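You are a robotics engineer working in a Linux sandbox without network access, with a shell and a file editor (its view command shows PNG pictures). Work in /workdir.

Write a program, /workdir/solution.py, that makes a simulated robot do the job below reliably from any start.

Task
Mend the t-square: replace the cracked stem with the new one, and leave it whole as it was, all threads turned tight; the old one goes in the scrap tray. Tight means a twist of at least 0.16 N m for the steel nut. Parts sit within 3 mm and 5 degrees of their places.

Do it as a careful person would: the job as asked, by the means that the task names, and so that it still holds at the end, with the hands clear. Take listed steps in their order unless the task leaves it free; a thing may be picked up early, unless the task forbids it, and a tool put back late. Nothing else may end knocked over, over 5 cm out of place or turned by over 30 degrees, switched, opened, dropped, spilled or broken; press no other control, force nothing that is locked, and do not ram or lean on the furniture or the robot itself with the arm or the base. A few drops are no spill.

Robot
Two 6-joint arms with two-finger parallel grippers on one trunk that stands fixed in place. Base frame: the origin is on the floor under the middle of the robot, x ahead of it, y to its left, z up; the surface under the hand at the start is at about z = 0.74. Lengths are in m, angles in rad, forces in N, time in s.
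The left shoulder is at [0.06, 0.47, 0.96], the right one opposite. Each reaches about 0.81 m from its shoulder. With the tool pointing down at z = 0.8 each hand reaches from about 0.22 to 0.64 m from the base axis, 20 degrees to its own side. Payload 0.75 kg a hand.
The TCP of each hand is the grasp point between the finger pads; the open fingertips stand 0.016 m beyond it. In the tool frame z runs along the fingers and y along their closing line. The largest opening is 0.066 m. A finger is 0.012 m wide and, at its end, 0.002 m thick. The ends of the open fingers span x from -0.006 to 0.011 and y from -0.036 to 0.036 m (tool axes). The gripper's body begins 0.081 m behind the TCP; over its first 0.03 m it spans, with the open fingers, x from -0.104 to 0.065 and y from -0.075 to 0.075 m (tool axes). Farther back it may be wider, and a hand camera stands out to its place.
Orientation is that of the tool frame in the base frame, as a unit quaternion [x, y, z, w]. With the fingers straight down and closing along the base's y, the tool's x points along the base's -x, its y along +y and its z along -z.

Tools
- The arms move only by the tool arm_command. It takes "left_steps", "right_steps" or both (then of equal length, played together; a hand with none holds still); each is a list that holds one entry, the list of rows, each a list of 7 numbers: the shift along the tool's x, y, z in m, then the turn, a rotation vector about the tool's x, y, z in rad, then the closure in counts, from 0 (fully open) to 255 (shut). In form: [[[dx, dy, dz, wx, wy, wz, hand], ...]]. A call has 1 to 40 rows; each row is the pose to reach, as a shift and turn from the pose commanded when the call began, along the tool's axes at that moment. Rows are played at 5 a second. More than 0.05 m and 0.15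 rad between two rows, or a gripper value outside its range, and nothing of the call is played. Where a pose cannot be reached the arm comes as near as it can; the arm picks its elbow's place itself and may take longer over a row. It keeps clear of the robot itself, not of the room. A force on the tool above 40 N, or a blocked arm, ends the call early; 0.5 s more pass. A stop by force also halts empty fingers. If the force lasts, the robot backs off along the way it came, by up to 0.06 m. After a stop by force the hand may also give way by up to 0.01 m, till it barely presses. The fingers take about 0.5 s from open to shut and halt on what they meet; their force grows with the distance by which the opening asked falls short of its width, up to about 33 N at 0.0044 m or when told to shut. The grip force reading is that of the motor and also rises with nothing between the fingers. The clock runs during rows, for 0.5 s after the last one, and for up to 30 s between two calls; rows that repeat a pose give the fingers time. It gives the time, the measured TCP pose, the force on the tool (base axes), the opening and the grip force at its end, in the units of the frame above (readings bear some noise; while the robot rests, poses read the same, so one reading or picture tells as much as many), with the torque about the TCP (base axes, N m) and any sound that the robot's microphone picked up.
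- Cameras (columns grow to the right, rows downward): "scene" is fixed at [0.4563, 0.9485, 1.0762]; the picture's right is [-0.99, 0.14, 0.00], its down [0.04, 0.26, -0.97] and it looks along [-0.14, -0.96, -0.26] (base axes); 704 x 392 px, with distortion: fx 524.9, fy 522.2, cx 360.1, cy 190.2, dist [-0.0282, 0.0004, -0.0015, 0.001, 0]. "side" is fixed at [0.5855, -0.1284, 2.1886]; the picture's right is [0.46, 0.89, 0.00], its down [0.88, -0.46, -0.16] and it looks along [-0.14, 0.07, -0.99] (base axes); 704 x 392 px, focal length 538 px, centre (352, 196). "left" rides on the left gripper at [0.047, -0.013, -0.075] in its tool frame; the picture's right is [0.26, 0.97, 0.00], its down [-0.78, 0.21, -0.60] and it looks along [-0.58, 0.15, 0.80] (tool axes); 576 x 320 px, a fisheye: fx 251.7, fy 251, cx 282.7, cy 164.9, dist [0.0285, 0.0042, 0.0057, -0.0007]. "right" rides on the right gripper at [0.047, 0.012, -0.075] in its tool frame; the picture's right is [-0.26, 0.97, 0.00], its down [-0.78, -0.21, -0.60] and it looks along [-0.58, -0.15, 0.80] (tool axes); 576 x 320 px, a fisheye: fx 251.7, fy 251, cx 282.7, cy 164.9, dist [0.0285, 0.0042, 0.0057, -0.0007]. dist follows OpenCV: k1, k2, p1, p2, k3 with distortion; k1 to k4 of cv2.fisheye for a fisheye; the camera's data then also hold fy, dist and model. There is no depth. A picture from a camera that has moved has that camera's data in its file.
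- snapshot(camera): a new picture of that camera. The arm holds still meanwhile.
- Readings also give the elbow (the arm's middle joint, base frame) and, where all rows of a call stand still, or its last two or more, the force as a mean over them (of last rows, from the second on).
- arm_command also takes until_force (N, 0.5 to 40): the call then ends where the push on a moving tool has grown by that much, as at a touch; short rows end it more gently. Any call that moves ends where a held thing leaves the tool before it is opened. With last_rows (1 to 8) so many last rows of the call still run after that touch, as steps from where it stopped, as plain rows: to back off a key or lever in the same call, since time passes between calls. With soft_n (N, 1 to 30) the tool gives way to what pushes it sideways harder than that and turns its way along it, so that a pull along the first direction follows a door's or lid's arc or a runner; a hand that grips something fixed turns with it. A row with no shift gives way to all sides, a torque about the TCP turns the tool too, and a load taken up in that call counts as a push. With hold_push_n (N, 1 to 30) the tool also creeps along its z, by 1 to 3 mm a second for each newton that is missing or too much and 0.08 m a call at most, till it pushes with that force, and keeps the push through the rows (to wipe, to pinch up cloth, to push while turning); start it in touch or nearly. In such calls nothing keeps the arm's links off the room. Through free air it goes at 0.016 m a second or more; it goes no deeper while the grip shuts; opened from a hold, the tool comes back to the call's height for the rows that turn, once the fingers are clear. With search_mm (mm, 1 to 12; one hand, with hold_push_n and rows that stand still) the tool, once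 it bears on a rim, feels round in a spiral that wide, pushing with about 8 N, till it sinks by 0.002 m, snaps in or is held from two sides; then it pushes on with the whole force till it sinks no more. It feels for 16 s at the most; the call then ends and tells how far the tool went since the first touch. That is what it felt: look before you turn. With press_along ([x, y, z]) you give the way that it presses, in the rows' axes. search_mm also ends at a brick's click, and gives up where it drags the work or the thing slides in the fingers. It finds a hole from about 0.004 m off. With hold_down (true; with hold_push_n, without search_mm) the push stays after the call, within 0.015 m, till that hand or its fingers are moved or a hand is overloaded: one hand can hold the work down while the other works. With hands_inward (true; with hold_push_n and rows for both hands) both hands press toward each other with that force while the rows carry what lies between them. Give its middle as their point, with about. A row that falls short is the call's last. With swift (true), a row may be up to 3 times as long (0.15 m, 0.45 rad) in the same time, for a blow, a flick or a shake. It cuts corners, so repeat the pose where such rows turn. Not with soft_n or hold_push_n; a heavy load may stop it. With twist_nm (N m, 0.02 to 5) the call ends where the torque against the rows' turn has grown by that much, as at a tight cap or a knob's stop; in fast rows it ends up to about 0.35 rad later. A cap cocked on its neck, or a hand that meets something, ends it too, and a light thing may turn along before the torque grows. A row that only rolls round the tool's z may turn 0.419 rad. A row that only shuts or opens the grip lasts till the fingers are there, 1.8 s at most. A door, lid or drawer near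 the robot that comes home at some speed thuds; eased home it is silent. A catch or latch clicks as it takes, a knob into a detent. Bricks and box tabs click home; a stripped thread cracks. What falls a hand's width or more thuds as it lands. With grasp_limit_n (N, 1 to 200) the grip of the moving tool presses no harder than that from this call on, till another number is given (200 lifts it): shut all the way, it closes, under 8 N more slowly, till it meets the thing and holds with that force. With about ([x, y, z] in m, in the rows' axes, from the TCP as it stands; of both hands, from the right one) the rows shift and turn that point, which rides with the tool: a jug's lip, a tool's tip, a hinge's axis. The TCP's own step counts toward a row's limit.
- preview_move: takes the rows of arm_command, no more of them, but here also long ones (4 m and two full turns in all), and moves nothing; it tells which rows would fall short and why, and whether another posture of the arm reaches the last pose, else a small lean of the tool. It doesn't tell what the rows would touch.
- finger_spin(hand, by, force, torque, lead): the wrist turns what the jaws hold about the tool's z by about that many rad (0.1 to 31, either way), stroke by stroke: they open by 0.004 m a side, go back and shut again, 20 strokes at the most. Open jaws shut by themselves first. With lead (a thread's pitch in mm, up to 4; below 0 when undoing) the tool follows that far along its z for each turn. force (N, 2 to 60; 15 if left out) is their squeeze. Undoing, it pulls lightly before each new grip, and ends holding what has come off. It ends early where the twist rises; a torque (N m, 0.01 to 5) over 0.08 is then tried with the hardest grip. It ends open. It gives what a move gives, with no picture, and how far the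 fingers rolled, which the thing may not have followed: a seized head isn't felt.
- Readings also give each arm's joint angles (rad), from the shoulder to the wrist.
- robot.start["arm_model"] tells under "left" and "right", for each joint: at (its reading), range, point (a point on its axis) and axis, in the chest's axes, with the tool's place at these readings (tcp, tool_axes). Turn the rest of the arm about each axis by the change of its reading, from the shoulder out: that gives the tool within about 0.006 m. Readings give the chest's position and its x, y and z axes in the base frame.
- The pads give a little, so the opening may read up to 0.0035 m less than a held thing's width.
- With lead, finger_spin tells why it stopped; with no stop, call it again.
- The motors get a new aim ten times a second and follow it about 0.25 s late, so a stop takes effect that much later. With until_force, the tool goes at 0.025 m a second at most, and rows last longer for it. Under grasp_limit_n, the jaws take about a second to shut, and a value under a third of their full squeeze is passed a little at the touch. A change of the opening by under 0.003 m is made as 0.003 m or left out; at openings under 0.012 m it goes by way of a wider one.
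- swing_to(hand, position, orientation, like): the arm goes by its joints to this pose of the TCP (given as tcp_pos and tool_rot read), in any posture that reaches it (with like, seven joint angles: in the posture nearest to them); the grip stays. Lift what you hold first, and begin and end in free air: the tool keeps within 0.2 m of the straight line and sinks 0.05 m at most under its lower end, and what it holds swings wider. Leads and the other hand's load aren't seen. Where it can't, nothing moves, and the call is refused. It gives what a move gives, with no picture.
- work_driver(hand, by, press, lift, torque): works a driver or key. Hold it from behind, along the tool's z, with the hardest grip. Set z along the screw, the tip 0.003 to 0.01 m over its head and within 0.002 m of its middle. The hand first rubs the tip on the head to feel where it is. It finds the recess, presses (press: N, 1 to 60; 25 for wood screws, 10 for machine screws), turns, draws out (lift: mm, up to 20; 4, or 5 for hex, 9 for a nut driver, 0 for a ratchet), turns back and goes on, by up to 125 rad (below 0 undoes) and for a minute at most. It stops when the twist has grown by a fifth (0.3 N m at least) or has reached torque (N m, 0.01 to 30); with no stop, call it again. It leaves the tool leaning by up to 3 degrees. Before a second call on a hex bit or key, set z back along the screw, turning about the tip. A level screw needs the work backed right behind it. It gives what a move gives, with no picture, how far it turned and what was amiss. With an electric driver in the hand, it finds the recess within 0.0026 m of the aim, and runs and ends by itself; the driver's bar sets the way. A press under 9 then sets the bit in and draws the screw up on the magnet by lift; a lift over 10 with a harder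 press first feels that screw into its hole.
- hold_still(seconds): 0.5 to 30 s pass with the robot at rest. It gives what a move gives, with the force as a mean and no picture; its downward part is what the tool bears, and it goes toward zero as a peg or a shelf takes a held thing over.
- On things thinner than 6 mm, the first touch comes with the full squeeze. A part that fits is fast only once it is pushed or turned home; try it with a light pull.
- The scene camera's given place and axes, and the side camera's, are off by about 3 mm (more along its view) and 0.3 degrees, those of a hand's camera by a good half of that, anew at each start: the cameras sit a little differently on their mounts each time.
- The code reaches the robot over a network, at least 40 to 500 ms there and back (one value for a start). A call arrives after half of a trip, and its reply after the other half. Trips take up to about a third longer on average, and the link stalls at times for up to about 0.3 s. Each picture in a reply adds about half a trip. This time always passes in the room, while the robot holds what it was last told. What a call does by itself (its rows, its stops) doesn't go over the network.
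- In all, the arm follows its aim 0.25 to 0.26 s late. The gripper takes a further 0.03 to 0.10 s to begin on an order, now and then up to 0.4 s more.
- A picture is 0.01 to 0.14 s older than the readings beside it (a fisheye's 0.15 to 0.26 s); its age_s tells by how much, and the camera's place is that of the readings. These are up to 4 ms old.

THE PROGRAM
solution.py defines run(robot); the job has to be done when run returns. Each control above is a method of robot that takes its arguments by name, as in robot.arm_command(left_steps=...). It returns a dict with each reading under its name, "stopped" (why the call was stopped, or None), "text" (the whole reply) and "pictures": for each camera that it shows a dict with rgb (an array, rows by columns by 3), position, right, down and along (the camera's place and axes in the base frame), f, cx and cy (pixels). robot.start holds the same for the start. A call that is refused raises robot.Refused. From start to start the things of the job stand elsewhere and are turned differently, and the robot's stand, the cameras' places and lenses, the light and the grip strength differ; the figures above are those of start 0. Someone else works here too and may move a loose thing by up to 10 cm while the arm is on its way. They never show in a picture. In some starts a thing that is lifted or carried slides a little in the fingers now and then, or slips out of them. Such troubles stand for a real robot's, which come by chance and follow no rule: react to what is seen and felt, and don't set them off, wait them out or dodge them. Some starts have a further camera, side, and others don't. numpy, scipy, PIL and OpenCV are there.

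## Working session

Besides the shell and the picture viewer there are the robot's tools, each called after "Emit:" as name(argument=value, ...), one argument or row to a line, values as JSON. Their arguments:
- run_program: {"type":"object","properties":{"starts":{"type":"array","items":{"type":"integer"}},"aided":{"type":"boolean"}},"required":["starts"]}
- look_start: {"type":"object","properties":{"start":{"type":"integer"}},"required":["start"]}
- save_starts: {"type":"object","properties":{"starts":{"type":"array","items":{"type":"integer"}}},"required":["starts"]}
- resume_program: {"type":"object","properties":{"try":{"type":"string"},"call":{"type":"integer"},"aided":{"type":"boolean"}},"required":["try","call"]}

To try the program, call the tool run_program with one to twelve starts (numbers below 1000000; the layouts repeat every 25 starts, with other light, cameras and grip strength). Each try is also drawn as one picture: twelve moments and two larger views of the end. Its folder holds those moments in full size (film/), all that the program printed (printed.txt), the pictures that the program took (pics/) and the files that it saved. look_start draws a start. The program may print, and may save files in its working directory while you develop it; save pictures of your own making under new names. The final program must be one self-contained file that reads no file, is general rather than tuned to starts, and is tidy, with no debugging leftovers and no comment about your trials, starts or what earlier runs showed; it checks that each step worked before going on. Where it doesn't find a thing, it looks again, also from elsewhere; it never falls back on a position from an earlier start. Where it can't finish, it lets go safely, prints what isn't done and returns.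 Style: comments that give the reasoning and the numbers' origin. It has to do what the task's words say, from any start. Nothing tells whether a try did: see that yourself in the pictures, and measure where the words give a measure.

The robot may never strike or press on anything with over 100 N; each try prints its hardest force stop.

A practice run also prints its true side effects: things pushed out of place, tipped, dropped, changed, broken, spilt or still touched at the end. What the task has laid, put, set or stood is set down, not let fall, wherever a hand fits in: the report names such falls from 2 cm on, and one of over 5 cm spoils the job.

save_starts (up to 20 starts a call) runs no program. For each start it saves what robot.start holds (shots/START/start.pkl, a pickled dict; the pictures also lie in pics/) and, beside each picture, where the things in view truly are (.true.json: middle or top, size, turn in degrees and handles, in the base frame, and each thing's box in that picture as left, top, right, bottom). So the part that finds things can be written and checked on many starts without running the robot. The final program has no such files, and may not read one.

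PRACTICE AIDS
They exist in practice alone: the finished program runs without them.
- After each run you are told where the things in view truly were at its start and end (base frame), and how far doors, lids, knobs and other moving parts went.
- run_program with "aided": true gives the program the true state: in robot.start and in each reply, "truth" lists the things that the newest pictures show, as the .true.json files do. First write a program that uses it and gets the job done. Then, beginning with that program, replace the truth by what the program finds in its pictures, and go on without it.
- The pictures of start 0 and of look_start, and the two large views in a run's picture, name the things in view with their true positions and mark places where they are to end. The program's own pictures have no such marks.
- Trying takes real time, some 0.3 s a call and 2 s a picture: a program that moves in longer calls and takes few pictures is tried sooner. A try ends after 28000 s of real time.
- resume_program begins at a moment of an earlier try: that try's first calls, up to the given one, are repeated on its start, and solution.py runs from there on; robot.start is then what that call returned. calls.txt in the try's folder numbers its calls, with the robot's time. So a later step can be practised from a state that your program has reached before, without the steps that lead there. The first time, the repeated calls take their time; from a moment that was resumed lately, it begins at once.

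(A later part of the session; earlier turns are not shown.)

```bash
cd /workdir; cat > summ.py <<'E'
import json,glob,pickle
for s in range(40):
    th={}
    for f in glob.glob(f'shots/{s}/pics/*.true.json'):
        for t in json.load(open(f))['things']:
            if 'centre' in t: th[(t['name'],tuple(t['centre']))]=t
    d=pickle.load(open(f'shots/{s}/start.pkl','rb'))
    print('==',s,list(d['pictures']), 'scene',d['pictures']['scene']['position'],'L',d['left_tcp_pos'],'R',d['right_tcp_pos'], d['chest position'])
    if s<26:
      for k in sorted(th):
        t=th[k]; print('   ',t['name'],t['centre'],t['size'],t['yaw'],t['foot_top_z'])
E
python3 summ.py
```

```text
== 0 ['scene', 'right', 'left', 'side'] scene [0.4563 0.9485 1.0762] L [0.319, 0.1514, 1.0407] R [0.3382, -0.0957, 1.0285] [-0.0, -0.0, 0.9601]
    clamp strip [0.389, 0.146, 0.777] [0.024, 0.094, 0.008] -95.0 [0.773, 0.781]
    cracked stem [0.376, 0.013, 0.771] [0.304, 0.092, 0.005] -95.0 [0.768, 0.773]
    new stem [0.463, -0.309, 0.762] [0.304, 0.092, 0.005] -171.0 [0.76, 0.765]
    scrap tray [0.464, 0.329, 0.755] [0.37, 0.14, 0.03] 10.0 [0.74, 0.77]
    setting jig [0.376, 0.007, 0.754] [0.35, 0.18, 0.028] -95.0 [0.74, 0.768]
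    spare stem board [0.463, -0.309, 0.75] [0.32, 0.11, 0.02] -171.0 [0.74, 0.76]
    steel nut [0.357, 0.149, 0.787] [0.023, 0.023, 0.013] -95.0 [0.781, 0.794]
    steel nut [0.42, 0.143, 0.787] [0.023, 0.023, 0.013] -95.0 [0.781, 0.794]
    walnut square head [0.389, 0.146, 0.772] [0.036, 0.15, 0.037] -95.0 [0.754, 0.791]
== 1 ['scene', 'right', 'left', 'side'] scene [0.2017 0.9232 1.2163] L [0.4385, 0.3214, 1.0107] R [0.3471, -0.0601, 0.9783] [0.0, 0.0001, 0.9601]
    clamp strip [0.408, 0.208, 0.777] [0.024, 0.094, 0.008] -98.0 [0.773, 0.781]
    cracked stem [0.391, 0.075, 0.771] [0.304, 0.092, 0.005] -98.0 [0.768, 0.773]
    new stem [0.461, -0.255, 0.762] [0.304, 0.092, 0.005] 155.0 [0.76, 0.765]
    scrap tray [0.471, 0.376, 0.755] [0.37, 0.14, 0.03] -7.0 [0.74, 0.77]
    setting jig [0.39, 0.069, 0.754] [0.35, 0.18, 0.028] -98.0 [0.74, 0.768]
    spare stem board [0.461, -0.255, 0.75] [0.32, 0.11, 0.02] 155.0 [0.74, 0.76]
    steel nut [0.377, 0.212, 0.787] [0.023, 0.023, 0.013] -98.0 [0.781, 0.794]
    steel nut [0.44, 0.204, 0.787] [0.023, 0.023, 0.013] -98.0 [0.781, 0.794]
    walnut square head [0.408, 0.208, 0.772] [0.036, 0.15, 0.037] -98.0 [0.754, 0.791]
== 2 ['scene', 'right', 'left', 'side'] scene [0.4821 1.2624 1.1856] L [0.366, 0.2007, 1.0452] R [0.3252, -0.1367, 1.0491] [0.0, 0.0002, 0.96]
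    clamp strip [0.461, 0.105, 0.777] [0.024, 0.094, 0.008] -46.0 [0.773, 0.781]
    cracked stem [0.554, 0.009, 0.771] [0.304, 0.092, 0.005] -46.0 [0.768, 0.773]
    new stem [0.495, -0.304, 0.762] [0.304, 0.092, 0.005] 169.0 [0.76, 0.765]
    scrap tray [0.506, 0.337, 0.755] [0.37, 0.14, 0.03] -7.0 [0.74, 0.77]
    setting jig [0.559, 0.004, 0.754] [0.35, 0.18, 0.028] -46.0 [0.74, 0.768]
    spare stem board [0.495, -0.304, 0.75] [0.32, 0.11, 0.02] 169.0 [0.74, 0.76]
    steel nut [0.438, 0.083, 0.787] [0.023, 0.023, 0.013] -46.0 [0.781, 0.794]
    steel nut [0.485, 0.127, 0.787] [0.023, 0.023, 0.013] -46.0 [0.781, 0.794]
    walnut square head [0.461, 0.105, 0.772] [0.036, 0.15, 0.037] -46.0 [0.754, 0.791]
== 3 ['scene', 'right', 'left', 'side'] scene [0.6912 0.8305 1.1739] L [0.3139, 0.1616, 1.0673] R [0.3334, -0.1151, 1.0347] [0.0001, 0.0001, 0.9601]
    clamp strip [0.353, 0.149, 0.777] [0.024, 0.094, 0.008] -81.0 [0.773, 0.781]
    cracked stem [0.375, 0.017, 0.771] [0.304, 0.092, 0.005] -81.0 [0.768, 0.773]
    new stem [0.463, -0.27, 0.762] [0.304, 0.092, 0.005] 178.0 [0.76, 0.765]
    scrap tray [0.504, 0.302, 0.755] [0.37, 0.14, 0.03] 2.0 [0.74, 0.77]
    setting jig [0.376, 0.011, 0.754] [0.35, 0.18, 0.028] -81.0 [0.74, 0.768]
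    spare stem board [0.463, -0.27, 0.75] [0.32, 0.11, 0.02] 178.0 [0.74, 0.76]
    steel nut [0.321, 0.144, 0.787] [0.023, 0.023, 0.013] -81.0 [0.781, 0.794]
    steel nut [0.384, 0.155, 0.787] [0.023, 0.023, 0.013] -81.0 [0.781, 0.794]
    walnut square head [0.353, 0.149, 0.772] [0.036, 0.15, 0.037] -81.0 [0.754, 0.791]
== 4 ['scene', 'right', 'left', 'side'] scene [0.1749 0.7416 1.0928] L [0.3362, 0.1046, 0.9899] R [0.4004, -0.2896, 1.0266] [-0.0001, 0.0001, 0.96]
    clamp strip [0.517, 0.046, 0.777] [0.024, 0.094, 0.008] -106.0 [0.773, 0.781]
    cracked stem [0.481, -0.084, 0.771] [0.304, 0.092, 0.005] -106.0 [0.768, 0.773]
    new stem [0.482, -0.404, 0.762] [0.304, 0.092, 0.005] 177.0 [0.76, 0.765]
    scrap tray [0.491, 0.209, 0.755] [0.37, 0.14, 0.03] 2.0 [0.74, 0.77]
    setting jig [0.479, -0.089, 0.754] [0.35, 0.18, 0.028] -106.0 [0.74, 0.768]
    spare stem board [0.482, -0.404, 0.75] [0.32, 0.11, 0.02] 177.0 [0.74, 0.76]
    steel nut [0.486, 0.054, 0.787] [0.023, 0.023, 0.013] -106.0 [0.781, 0.794]
    steel nut [0.547, 0.037, 0.787] [0.023, 0.023, 0.013] -106.0 [0.781, 0.794]
    walnut square head [0.517, 0.045, 0.772] [0.036, 0.15, 0.037] -106.0 [0.754, 0.791]
== 5 ['scene', 'right', 'left', 'side'] scene [0.4253 1.1612 1.3621] L [0.3684, 0.1956, 0.9828] R [0.3397, -0.0929, 1.0215] [0.0, -0.0001, 0.9602]
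    clamp strip [0.481, 0.177, 0.777] [0.024, 0.094, 0.008] -88.0 [0.773, 0.781]
    cracked stem [0.485, 0.043, 0.771] [0.304, 0.092, 0.005] -88.0 [0.768, 0.773]
    new stem [0.437, -0.256, 0.762] [0.304, 0.092, 0.005] 170.0 [0.76, 0.765]
    scrap tray [0.474, 0.308, 0.755] [0.37, 0.14, 0.03] -1.0 [0.74, 0.77]
    setting jig [0.485, 0.037, 0.754] [0.35, 0.18, 0.028] -88.0 [0.74, 0.768]
    spare stem board [0.437, -0.256, 0.75] [0.32, 0.11, 0.02] 170.0 [0.74, 0.76]
    steel nut [0.449, 0.176, 0.787] [0.023, 0.023, 0.013] -88.0 [0.781, 0.794]
    steel nut [0.513, 0.178, 0.787] [0.023, 0.023, 0.013] -88.0 [0.781, 0.794]
    walnut square head [0.481, 0.177, 0.772] [0.036, 0.15, 0.037] -88.0 [0.754, 0.791]
== 6 ['scene', 'right', 'left', 'side'] scene [0.8724 0.7672 1.228 ] L [0.4132, 0.274, 0.9979] R [0.3352, -0.1076, 0.9979] [0.0001, -0.0002, 0.96]
    clamp strip [0.554, 0.189, 0.777] [0.024, 0.094, 0.008] -88.0 [0.773, 0.781]
    cracked stem [0.557, 0.056, 0.771] [0.304, 0.092, 0.005] -88.0 [0.768, 0.773]
    new stem [0.491, -0.241, 0.762] [0.304, 0.092, 0.005] -176.0 [0.76, 0.765]
    scrap tray [0.539, 0.327, 0.755] [0.37, 0.14, 0.03] 3.0 [0.74, 0.77]
    setting jig [0.557, 0.05, 0.754] [0.35, 0.18, 0.028] -88.0 [0.74, 0.768]
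    spare stem board [0.491, -0.241, 0.75] [0.32, 0.11, 0.02] -176.0 [0.74, 0.76]
    steel nut [0.522, 0.189, 0.787] [0.023, 0.023, 0.013] -88.0 [0.781, 0.794]
    steel nut [0.586, 0.19, 0.787] [0.023, 0.023, 0.013] -88.0 [0.781, 0.794]
    walnut square head [0.554, 0.189, 0.772] [0.036, 0.15, 0.037] -88.0 [0.754, 0.791]
== 7 ['scene', 'right', 'left', 'side'] scene [0.5783 0.9146 1.2242] L [0.3608, 0.2102, 1.0557] R [0.2838, -0.0496, 1.0453] [-0.0001, -0.0001, 0.96]
    clamp strip [0.558, 0.227, 0.777] [0.024, 0.094, 0.008] -93.0 [0.773, 0.781]
    cracked stem [0.552, 0.093, 0.771] [0.304, 0.092, 0.005] -93.0 [0.768, 0.773]
    new stem [0.417, -0.211, 0.762] [0.304, 0.092, 0.005] -164.0 [0.76, 0.765]
    scrap tray [0.459, 0.377, 0.755] [0.37, 0.14, 0.03] 8.0 [0.74, 0.77]
    setting jig [0.551, 0.087, 0.754] [0.35, 0.18, 0.028] -93.0 [0.74, 0.768]
    spare stem board [0.417, -0.211, 0.75] [0.32, 0.11, 0.02] -164.0 [0.74, 0.76]
    steel nut [0.526, 0.229, 0.787] [0.023, 0.023, 0.013] -93.0 [0.781, 0.794]
    steel nut [0.59, 0.226, 0.787] [0.023, 0.023, 0.013] -93.0 [0.781, 0.794]
    walnut square head [0.558, 0.227, 0.772] [0.036, 0.15, 0.037] -93.0 [0.754, 0.791]
== 8 ['scene', 'right', 'left', 'side'] scene [0.3422 0.9319 1.1458] L [0.3618, 0.2086, 1.0318] R [0.3384, -0.0967, 0.976] [0.0001, 0.0002, 0.96]
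    clamp strip [0.503, 0.188, 0.777] [0.024, 0.094, 0.008] -65.0 [0.773, 0.781]
    cracked stem [0.559, 0.066, 0.771] [0.304, 0.092, 0.005] -65.0 [0.768, 0.773]
    new stem [0.429, -0.25, 0.762] [0.304, 0.092, 0.005] -175.0 [0.76, 0.765]
    scrap tray [0.463, 0.363, 0.755] [0.37, 0.14, 0.03] -4.0 [0.74, 0.77]
    setting jig [0.562, 0.061, 0.754] [0.35, 0.18, 0.028] -65.0 [0.74, 0.768]
    spare stem board [0.429, -0.25, 0.75] [0.32, 0.11, 0.02] -175.0 [0.74, 0.76]
    steel nut [0.474, 0.175, 0.787] [0.023, 0.023, 0.013] -65.0 [0.781, 0.794]
    steel nut [0.532, 0.201, 0.787] [0.023, 0.023, 0.013] -65.0 [0.781, 0.794]
    walnut square head [0.503, 0.188, 0.772] [0.036, 0.15, 0.037] -65.0 [0.754, 0.791]
== 9 ['scene', 'right', 'left', 'side'] scene [0.6046 1.1599 1.3268] L [0.276, 0.7618, 1.048] R [0.3345, -0.1111, 1.0232] [-0.0001, 0.0001, 0.9601]
    clamp strip [0.528, 0.201, 0.777] [0.024, 0.094, 0.008] -104.0 [0.773, 0.781]
    cracked stem [0.496, 0.07, 0.771] [0.304, 0.092, 0.005] -104.0 [0.768, 0.773]
    new stem [0.444, -0.26, 0.762] [0.304, 0.092, 0.005] 174.0 [0.76, 0.765]
    setting jig [0.495, 0.064, 0.754] [0.35, 0.18, 0.028] -104.0 [0.74, 0.768]
    spare stem board [0.444, -0.26, 0.75] [0.32, 0.11, 0.02] 174.0 [0.74, 0.76]
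    steel nut [0.497, 0.208, 0.787] [0.023, 0.023, 0.013] -104.0 [0.781, 0.794]
    steel nut [0.559, 0.193, 0.787] [0.023, 0.023, 0.013] -104.0 [0.781, 0.794]
    walnut square head [0.528, 0.201, 0.772] [0.036, 0.15, 0.037] -104.0 [0.754, 0.791]
== 10 ['scene', 'right', 'left', 'side'] scene [0.8423 1.1324 1.2814] L [0.3356, 0.1099, 1.0106] R [0.3205, -0.1474, 1.0235] [-0.0, 0.0002, 0.9601]
    clamp strip [0.449, 0.09, 0.777] [0.024, 0.094, 0.008] -102.0 [0.773, 0.781]
    cracked stem [0.42, -0.041, 0.771] [0.304, 0.092, 0.005] -102.0 [0.768, 0.773]
    new stem [0.45, -0.339, 0.762] [0.304, 0.092, 0.005] -175.0 [0.76, 0.765]
    scrap tray [0.466, 0.283, 0.755] [0.37, 0.14, 0.03] 15.0 [0.74, 0.77]
    setting jig [0.419, -0.046, 0.754] [0.35, 0.18, 0.028] -102.0 [0.74, 0.768]
    spare stem board [0.45, -0.339, 0.75] [0.32, 0.11, 0.02] -175.0 [0.74, 0.76]
    steel nut [0.418, 0.097, 0.787] [0.023, 0.023, 0.013] -102.0 [0.781, 0.794]
    steel nut [0.48, 0.084, 0.787] [0.023, 0.023, 0.013] -102.0 [0.781, 0.794]
    walnut square head [0.449, 0.09, 0.772] [0.036, 0.15, 0.037] -102.0 [0.754, 0.791]
== 11 ['scene', 'right', 'left', 'side'] scene [0.5648 0.8439 1.2196] L [0.3598, 0.2109, 1.0552] R [0.3289, -0.1256, 1.0088] [-0.0001, -0.0, 0.9601]
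    clamp strip [0.521, 0.146, 0.777] [0.024, 0.094, 0.008] -83.0 [0.773, 0.781]
    cracked stem [0.536, 0.013, 0.771] [0.304, 0.092, 0.005] -83.0 [0.768, 0.773]
    new stem [0.455, -0.302, 0.762] [0.304, 0.092, 0.005] -174.0 [0.76, 0.765]
    scrap tray [0.489, 0.32, 0.755] [0.37, 0.14, 0.03] -2.0 [0.74, 0.77]
    setting jig [0.537, 0.007, 0.754] [0.35, 0.18, 0.028] -83.0 [0.74, 0.768]
    spare stem board [0.455, -0.302, 0.75] [0.32, 0.11, 0.02] -174.0 [0.74, 0.76]
    steel nut [0.489, 0.142, 0.787] [0.023, 0.023, 0.013] -83.0 [0.781, 0.794]
    steel nut [0.553, 0.15, 0.787] [0.023, 0.023, 0.013] -83.0 [0.781, 0.794]
    walnut square head [0.521, 0.146, 0.772] [0.036, 0.15, 0.037] -83.0 [0.754, 0.791]
== 12 ['scene', 'right', 'left', 'side'] scene [0.8187 1.1707 1.2995] L [0.3648, 0.2503, 1.0549] R [0.2784, -0.0721, 0.9519] [0.0001, 0.0, 0.96]
    clamp strip [0.513, 0.186, 0.777] [0.024, 0.094, 0.008] -74.0 [0.773, 0.781]
    cracked stem [0.549, 0.057, 0.771] [0.304, 0.092, 0.005] -74.0 [0.768, 0.773]
    new stem [0.444, -0.26, 0.762] [0.304, 0.092, 0.005] 168.0 [0.76, 0.765]
    scrap tray [0.444, 0.343, 0.755] [0.37, 0.14, 0.03] 2.0 [0.74, 0.77]
    setting jig [0.551, 0.051, 0.754] [0.35, 0.18, 0.028] -74.0 [0.74, 0.768]
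    spare stem board [0.444, -0.26, 0.75] [0.32, 0.11, 0.02] 168.0 [0.74, 0.76]
    steel nut [0.482, 0.177, 0.787] [0.023, 0.023, 0.013] -74.0 [0.781, 0.794]
    steel nut [0.543, 0.195, 0.787] [0.023, 0.023, 0.013] -74.0 [0.781, 0.794]
    walnut square head [0.513, 0.186, 0.772] [0.036, 0.15, 0.037] -74.0 [0.754, 0.791]
== 13 ['scene', 'right', 'left', 'side'] scene [0.5228 0.8702 1.2493] L [0.3653, 0.2022, 1.0393] R [0.2739, -0.0901, 1.0757] [-0.0001, -0.0001, 0.96]
    clamp strip [0.479, 0.141, 0.777] [0.024, 0.094, 0.008] -82.0 [0.773, 0.781]
    cracked stem [0.497, 0.009, 0.771] [0.304, 0.092, 0.005] -82.0 [0.768, 0.773]
    new stem [0.417, -0.282, 0.762] [0.304, 0.092, 0.005] -179.0 [0.76, 0.765]
    scrap tray [0.45, 0.325, 0.755] [0.37, 0.14, 0.03] -11.0 [0.74, 0.77]
    setting jig [0.498, 0.003, 0.754] [0.35, 0.18, 0.028] -82.0 [0.74, 0.768]
    spare stem board [0.417, -0.282, 0.75] [0.32, 0.11, 0.02] -179.0 [0.74, 0.76]
    steel nut [0.447, 0.137, 0.787] [0.023, 0.023, 0.013] -82.0 [0.781, 0.794]
    steel nut [0.51, 0.146, 0.787] [0.023, 0.023, 0.013] -82.0 [0.781, 0.794]
    walnut square head [0.479, 0.141, 0.772] [0.036, 0.15, 0.037] -82.0 [0.754, 0.791]
== 14 ['scene', 'right', 'left', 'side'] scene [0.1107 0.8147 1.2108] L [0.3717, 0.19, 1.0057] R [0.3337, -0.1134, 1.0028] [-0.0, -0.0001, 0.96]
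    clamp strip [0.543, 0.175, 0.777] [0.024, 0.094, 0.008] -55.0 [0.773, 0.781]
    cracked stem [0.62, 0.065, 0.771] [0.304, 0.092, 0.005] -55.0 [0.768, 0.773]
    new stem [0.528, -0.242, 0.762] [0.304, 0.092, 0.005] -176.0 [0.76, 0.765]
    scrap tray [0.566, 0.371, 0.755] [0.37, 0.14, 0.03] 8.0 [0.74, 0.77]
    setting jig [0.623, 0.06, 0.754] [0.35, 0.18, 0.028] -55.0 [0.74, 0.768]
    spare stem board [0.528, -0.242, 0.75] [0.32, 0.11, 0.02] -176.0 [0.74, 0.76]
    steel nut [0.517, 0.157, 0.787] [0.023, 0.023, 0.013] -55.0 [0.781, 0.794]
    steel nut [0.569, 0.193, 0.787] [0.023, 0.023, 0.013] -55.0 [0.781, 0.794]
    walnut square head [0.543, 0.175, 0.772] [0.036, 0.15, 0.037] -55.0 [0.754, 0.791]
== 15 ['scene', 'right', 'left', 'side'] scene [0.2681 0.8491 1.2902] L [0.318, 0.1537, 1.0367] R [0.3432, -0.0767, 0.9824] [-0.0, 0.0, 0.9601]
    clamp strip [0.461, 0.15, 0.777] [0.024, 0.094, 0.008] -104.0 [0.773, 0.781]
    cracked stem [0.428, 0.021, 0.771] [0.304, 0.092, 0.005] -104.0 [0.768, 0.773]
    new stem [0.467, -0.305, 0.762] [0.304, 0.092, 0.005] 175.0 [0.76, 0.765]
    scrap tray [0.448, 0.321, 0.755] [0.37, 0.14, 0.03] 6.0 [0.74, 0.77]
    setting jig [0.426, 0.015, 0.754] [0.35, 0.18, 0.028] -104.0 [0.74, 0.768]
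    spare stem board [0.467, -0.305, 0.75] [0.32, 0.11, 0.02] 175.0 [0.74, 0.76]
    steel nut [0.43, 0.158, 0.787] [0.023, 0.023, 0.013] -104.0 [0.781, 0.794]
    steel nut [0.492, 0.142, 0.787] [0.023, 0.023, 0.013] -104.0 [0.781, 0.794]
    walnut square head [0.461, 0.15, 0.772] [0.036, 0.15, 0.037] -104.0 [0.754, 0.791]
== 16 ['scene', 'right', 'left', 'side'] scene [0.2153 0.863  1.102 ] L [0.3686, 0.1957, 1.0102] R [0.2749, -0.087, 1.0575] [-0.0001, -0.0001, 0.96]
    clamp strip [0.422, 0.12, 0.777] [0.024, 0.094, 0.008] -90.0 [0.773, 0.781]
    cracked stem [0.422, -0.014, 0.771] [0.304, 0.092, 0.005] -90.0 [0.768, 0.773]
    new stem [0.526, -0.317, 0.762] [0.304, 0.092, 0.005] -162.0 [0.76, 0.765]
    scrap tray [0.501, 0.265, 0.755] [0.37, 0.14, 0.03] 2.0 [0.74, 0.77]
    setting jig [0.422, -0.02, 0.754] [0.35, 0.18, 0.028] -90.0 [0.74, 0.768]
    steel nut [0.39, 0.12, 0.787] [0.023, 0.023, 0.013] -90.0 [0.781, 0.794]
    steel nut [0.454, 0.12, 0.787] [0.023, 0.023, 0.013] -90.0 [0.781, 0.794]
    walnut square head [0.422, 0.12, 0.772] [0.036, 0.15, 0.037] -90.0 [0.754, 0.791]
== 17 ['scene', 'right', 'left', 'side'] scene [0.0268 0.7996 1.2728] L [0.4504, 0.3657, 1.0386] R [0.3369, -0.1037, 1.0303] [0.0, 0.0001, 0.9599]
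    clamp strip [0.48, 0.215, 0.777] [0.024, 0.094, 0.008] -80.0 [0.773, 0.781]
    cracked stem [0.503, 0.083, 0.771] [0.304, 0.092, 0.005] -80.0 [0.768, 0.773]
    new stem [0.484, -0.255, 0.762] [0.304, 0.092, 0.005] -163.0 [0.76, 0.765]
    scrap tray [0.451, 0.36, 0.755] [0.37, 0.14, 0.03] 3.0 [0.74, 0.77]
    setting jig [0.504, 0.077, 0.754] [0.35, 0.18, 0.028] -80.0 [0.74, 0.768]
    spare stem board [0.484, -0.255, 0.75] [0.32, 0.11, 0.02] -163.0 [0.74, 0.76]
    steel nut [0.449, 0.209, 0.787] [0.023, 0.023, 0.013] -80.0 [0.781, 0.794]
    steel nut [0.512, 0.22, 0.787] [0.023, 0.023, 0.013] -80.0 [0.781, 0.794]
    walnut square head [0.48, 0.215, 0.772] [0.036, 0.15, 0.037] -80.0 [0.754, 0.791]
== 18 ['scene', 'right', 'left', 'side'] scene [0.6746 0.8131 1.2986] L [0.2676, 0.1084, 1.0677] R [0.3818, -0.167, 0.9877] [0.0002, -0.0, 0.96]
    clamp strip [0.424, 0.086, 0.777] [0.024, 0.094, 0.008] -77.0 [0.773, 0.781]
    cracked stem [0.454, -0.045, 0.771] [0.304, 0.092, 0.005] -77.0 [0.768, 0.773]
    new stem [0.527, -0.359, 0.762] [0.304, 0.092, 0.005] -177.0 [0.76, 0.765]
    scrap tray [0.509, 0.285, 0.755] [0.37, 0.14, 0.03] -8.0 [0.74, 0.77]
    setting jig [0.455, -0.051, 0.754] [0.35, 0.18, 0.028] -77.0 [0.74, 0.768]
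    spare stem board [0.527, -0.359, 0.75] [0.32, 0.11, 0.02] -177.0 [0.74, 0.76]
    steel nut [0.393, 0.079, 0.787] [0.023, 0.023, 0.013] -77.0 [0.781, 0.794]
    steel nut [0.456, 0.093, 0.787] [0.023, 0.023, 0.013] -77.0 [0.781, 0.794]
    walnut square head [0.424, 0.086, 0.772] [0.036, 0.15, 0.037] -77.0 [0.754, 0.791]
== 19 ['scene', 'right', 'left', 'side'] scene [0.5865 0.8463 1.1797] L [0.3695, 0.1939, 0.9798] R [0.3397, -0.0917, 0.9736] [0.0, 0.0, 0.9599]
    clamp strip [0.445, 0.174, 0.777] [0.024, 0.094, 0.008] -93.0 [0.773, 0.781]
    cracked stem [0.437, 0.041, 0.771] [0.304, 0.092, 0.005] -93.0 [0.768, 0.773]
    new stem [0.432, -0.262, 0.762] [0.304, 0.092, 0.005] 166.0 [0.76, 0.765]
    scrap tray [0.445, 0.312, 0.755] [0.37, 0.14, 0.03] 0.0 [0.74, 0.77]
    setting jig [0.437, 0.035, 0.754] [0.35, 0.18, 0.028] -93.0 [0.74, 0.768]
    spare stem board [0.432, -0.262, 0.75] [0.32, 0.11, 0.02] 166.0 [0.74, 0.76]
    steel nut [0.413, 0.176, 0.787] [0.023, 0.023, 0.013] -93.0 [0.781, 0.794]
    steel nut [0.477, 0.173, 0.787] [0.023, 0.023, 0.013] -93.0 [0.781, 0.794]
    walnut square head [0.445, 0.174, 0.772] [0.036, 0.15, 0.037] -93.0 [0.754, 0.791]
== 20 ['scene', 'right', 'left', 'side'] scene [0.7202 0.7507 1.2679] L [0.3765, 0.1782, 0.9915] R [0.3286, -0.1271, 1.0431] [-0.0, -0.0001, 0.96]
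    clamp strip [0.497, 0.12, 0.777] [0.024, 0.094, 0.008] -85.0 [0.773, 0.781]
    cracked stem [0.508, -0.013, 0.771] [0.304, 0.092, 0.005] -85.0 [0.768, 0.773]
    new stem [0.452, -0.306, 0.762] [0.304, 0.092, 0.005] -173.0 [0.76, 0.765]
    scrap tray [0.472, 0.272, 0.755] [0.37, 0.14, 0.03] -6.0 [0.74, 0.77]
    setting jig [0.509, -0.019, 0.754] [0.35, 0.18, 0.028] -85.0 [0.74, 0.768]
    spare stem board [0.452, -0.306, 0.75] [0.32, 0.11, 0.02] -173.0 [0.74, 0.76]
    steel nut [0.465, 0.118, 0.787] [0.023, 0.023, 0.013] -85.0 [0.781, 0.794]
    steel nut [0.529, 0.123, 0.787] [0.023, 0.023, 0.013] -85.0 [0.781, 0.794]
    walnut square head [0.497, 0.12, 0.772] [0.036, 0.15, 0.037] -85.0 [0.754, 0.791]
== 21 ['scene', 'right', 'left', 'side'] scene [0.4932 0.872  1.1632] L [0.3224, 0.1436, 1.002] R [0.3214, -0.1454, 1.0531] [0.0, 0.0, 0.96]
    clamp strip [0.373, 0.134, 0.777] [0.024, 0.094, 0.008] -76.0 [0.773, 0.781]
    cracked stem [0.406, 0.005, 0.771] [0.304, 0.092, 0.005] -76.0 [0.768, 0.773]
    new stem [0.475, -0.284, 0.762] [0.304, 0.092, 0.005] -172.0 [0.76, 0.765]
    scrap tray [0.475, 0.284, 0.755] [0.37, 0.14, 0.03] 1.0 [0.74, 0.77]
    setting jig [0.408, -0.001, 0.754] [0.35, 0.18, 0.028] -76.0 [0.74, 0.768]
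    spare stem board [0.475, -0.284, 0.75] [0.32, 0.11, 0.02] -172.0 [0.74, 0.76]
    steel nut [0.342, 0.127, 0.787] [0.023, 0.023, 0.013] -76.0 [0.781, 0.794]
    steel nut [0.404, 0.142, 0.787] [0.023, 0.023, 0.013] -76.0 [0.781, 0.794]
    walnut square head [0.373, 0.134, 0.772] [0.036, 0.15, 0.037] -76.0 [0.754, 0.791]
== 22 ['scene', 'right', 'left', 'side'] scene [0.3609 0.837  1.1328] L [0.3236, 0.1418, 1.0131] R [0.3585, -0.2143, 1.0621] [-0.0001, -0.0, 0.96]
    clamp strip [0.39, 0.094, 0.777] [0.024, 0.094, 0.008] -86.0 [0.773, 0.781]
    cracked stem [0.401, -0.039, 0.771] [0.304, 0.092, 0.005] -86.0 [0.768, 0.773]
    new stem [0.435, -0.339, 0.762] [0.304, 0.092, 0.005] -179.0 [0.76, 0.765]
    scrap tray [0.475, 0.252, 0.755] [0.37, 0.14, 0.03] 4.0 [0.74, 0.77]
    setting jig [0.401, -0.045, 0.754] [0.35, 0.18, 0.028] -86.0 [0.74, 0.768]
    spare stem board [0.435, -0.339, 0.75] [0.32, 0.11, 0.02] -179.0 [0.74, 0.76]
    steel nut [0.358, 0.092, 0.787] [0.023, 0.023, 0.013] -86.0 [0.781, 0.794]
    steel nut [0.422, 0.097, 0.787] [0.023, 0.023, 0.013] -86.0 [0.781, 0.794]
    walnut square head [0.39, 0.094, 0.772] [0.036, 0.15, 0.037] -86.0 [0.754, 0.791]
== 23 ['scene', 'right', 'left', 'side'] scene [0.5703 0.8459 1.0959] L [0.2706, 0.1022, 1.0747] R [0.3513, -0.2258, 1.0472] [-0.0001, 0.0001, 0.96]
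    clamp strip [0.426, 0.078, 0.777] [0.024, 0.094, 0.008] -87.0 [0.773, 0.781]
    cracked stem [0.433, -0.056, 0.771] [0.304, 0.092, 0.005] -87.0 [0.768, 0.773]
    new stem [0.486, -0.36, 0.762] [0.304, 0.092, 0.005] 180.0 [0.76, 0.765]
    scrap tray [0.502, 0.263, 0.755] [0.37, 0.14, 0.03] 3.0 [0.74, 0.77]
    setting jig [0.433, -0.062, 0.754] [0.35, 0.18, 0.028] -87.0 [0.74, 0.768]
    spare stem board [0.486, -0.36, 0.75] [0.32, 0.11, 0.02] 180.0 [0.74, 0.76]
    steel nut [0.394, 0.077, 0.787] [0.023, 0.023, 0.013] -87.0 [0.781, 0.794]
    steel nut [0.458, 0.08, 0.787] [0.023, 0.023, 0.013] -87.0 [0.781, 0.794]
    walnut square head [0.426, 0.078, 0.772] [0.036, 0.15, 0.037] -87.0 [0.754, 0.791]
== 24 ['scene', 'right', 'left', 'side'] scene [0.2864 0.7681 1.133 ] L [0.3462, 0.0631, 1.0153] R [0.4117, -0.232, 0.9843] [-0.0001, 0.0002, 0.9601]
    clamp strip [0.502, 0.032, 0.777] [0.024, 0.094, 0.008] -120.0 [0.773, 0.781]
    cracked stem [0.434, -0.083, 0.771] [0.304, 0.092, 0.005] -120.0 [0.768, 0.773]
    new stem [0.458, -0.388, 0.762] [0.304, 0.092, 0.005] -169.0 [0.76, 0.765]
    scrap tray [0.465, 0.204, 0.755] [0.37, 0.14, 0.03] 1.0 [0.74, 0.77]
    setting jig [0.431, -0.088, 0.754] [0.35, 0.18, 0.028] -120.0 [0.74, 0.768]
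    spare stem board [0.458, -0.388, 0.75] [0.32, 0.11, 0.02] -169.0 [0.74, 0.76]
    steel nut [0.474, 0.049, 0.787] [0.023, 0.023, 0.013] -120.0 [0.781, 0.794]
    steel nut [0.53, 0.016, 0.787] [0.023, 0.023, 0.013] -120.0 [0.781, 0.794]
    walnut square head [0.502, 0.032, 0.772] [0.036, 0.15, 0.037] -120.0 [0.754, 0.791]
== 25 ['scene', 'right', 'left', 'side'] scene [0.3543 0.9213 1.2014] L [0.3565, 0.217, 1.0331] R [0.2657, -0.1105, 1.0681] [-0.0002, 0.0, 0.96]
    clamp strip [0.389, 0.146, 0.777] [0.024, 0.094, 0.008] -95.0 [0.773, 0.781]
    cracked stem [0.376, 0.012, 0.771] [0.304, 0.092, 0.005] -95.0 [0.768, 0.773]
    new stem [0.463, -0.309, 0.762] [0.304, 0.092, 0.005] -171.0 [0.76, 0.765]
    scrap tray [0.464, 0.329, 0.755] [0.37, 0.14, 0.03] 10.0 [0.74, 0.77]
    setting jig [0.376, 0.006, 0.754] [0.35, 0.18, 0.028] -95.0 [0.74, 0.768]
    spare stem board [0.463, -0.309, 0.75] [0.32, 0.11, 0.02] -171.0 [0.74, 0.76]
    steel nut [0.357, 0.149, 0.787] [0.023, 0.023, 0.013] -95.0 [0.781, 0.794]
    steel nut [0.42, 0.143, 0.787] [0.023, 0.023, 0.013] -95.0 [0.781, 0.794]
    walnut square head [0.389, 0.146, 0.772] [0.036, 0.15, 0.037] -95.0 [0.754, 0.791]
== 26 ['scene', 'right', 'left', 'side'] scene [0.5304 1.3014 1.2142] L [0.3309, 0.2543, 1.0272] R [0.3393, -0.0945, 1.0331] [0.0001, 0.0001, 0.9599]
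== 27 ['scene', 'right', 'left', 'side'] scene [0.2523 0.8775 1.1771] L [0.3759, 0.18, 0.9919] R [0.3363, -0.1052, 1.0308] [-0.0, 0.0001, 0.9601]
== 28 ['scene', 'right', 'left', 'side'] scene [0.6999 0.8515 1.0761] L [0.3231, 0.1412, 1.0192] R [0.2787, -0.0749, 1.0608] [0.0001, 0.0, 0.96]
== 29 ['scene', 'right', 'left', 'side'] scene [0.1489 0.6717 1.2755] L [0.2702, 0.1019, 1.0649] R [0.3681, -0.1967, 1.0255] [0.0, -0.0001, 0.9599]
== 30 ['scene', 'right', 'left', 'side'] scene [0.7289 0.828  1.0626] L [0.3533, 0.2226, 1.075] R [0.3292, -0.1256, 1.0075] [0.0, -0.0001, 0.9601]
== 31 ['scene', 'right', 'left', 'side'] scene [0.4383 0.8741 1.188 ] L [0.4427, 0.3092, 0.9818] R [0.3412, -0.0862, 1.0142] [-0.0, 0.0001, 0.9598]
== 32 ['scene', 'right', 'left', 'side'] scene [0.5544 1.2234 1.181 ] L [0.2646, 0.7677, 0.9656] R [0.3426, -0.0798, 0.978] [0.0, -0.0001, 0.9602]
== 33 ['scene', 'right', 'left', 'side'] scene [0.4012 0.9102 1.234 ] L [0.3696, 0.1934, 0.9835] R [0.2845, -0.0481, 1.0678] [-0.0, -0.0001, 0.9601]
== 34 ['scene', 'right', 'left', 'side'] scene [0.4422 1.301  1.1519] L [0.4201, 0.2665, 1.0251] R [0.2819, -0.0612, 1.0542] [-0.0001, 0.0, 0.9599]
== 35 ['scene', 'right', 'left', 'side'] scene [0.142  0.8561 1.091 ] L [0.2626, 0.1219, 1.0695] R [0.3322, -0.117, 0.9893] [0.0001, 0.0001, 0.9599]
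== 36 ['scene', 'right', 'left', 'side'] scene [0.9194 0.6943 1.2469] L [0.3923, 0.2093, 1.0205] R [0.3383, -0.0977, 1.0054] [0.0002, -0.0, 0.96]
== 37 ['scene', 'right', 'left', 'side'] scene [0.8417 1.1709 1.2751] L [0.3498, 0.2278, 1.0311] R [0.3467, -0.061, 1.0089] [0.0, -0.0, 0.96]
== 38 ['scene', 'right', 'left', 'side'] scene [0.4584 0.9025 1.1723] L [0.3081, 0.1734, 1.0824] R [0.3423, -0.0811, 0.9764] [-0.0001, 0.0002, 0.96]
== 39 ['scene', 'right', 'left', 'side'] scene [0.958  1.1157 1.2331] L [0.2885, 0.7514, 1.0266] R [0.3306, -0.1231, 0.9976] [-0.0001, 0.0001, 0.96]
```

```bash
cd /workdir; cat > mont.py <<'E'
import sys,cv2,numpy as np
def mont(files,out,cols=2,scale=1.0):
    ims=[cv2.imread(f) for f in files]
    ims=[cv2.resize(i,None,fx=scale,fy=scale,interpolation=cv2.INTER_CUBIC) for i in ims]
    h=max(i.shape[0] for i in ims); w=max(i.shape[1] for i in ims)
    rows=(len(ims)+cols-1)//cols
    M=np.zeros((rows*h,cols*w,3),np.uint8)
    for k,i in enumerate(ims):
        M[k//cols*h:k//cols*h+i.shape[0],k%cols*w:k%cols*w+i.shape[1]]=i
        cv2.putText(M,files[k].replace('/pics','')[-28:],(k%cols*w+3,k//cols*h+12),0,0.4,(0,255,255),1)
    cv2.imwrite(out,M)
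if __name__=='__main__':
    mont(sys.argv[4:],sys.argv[1],int(sys.argv[2]),float(sys.argv[3]))
E
mkdir -p v; python3 mont.py v/a.png 2 1 shots/{0,1,2,3,4,5}/pics/000_scene.png;  python3 mont.py v/b.png 2 1 shots/{0,1,2,3,4,5}/pics/000_side.png; python3 mont.py v/c.png 3 1 shots/{0,1,2,3,4,5,6,7,8}/pics/000_left.png
```

```text
(no output)
```

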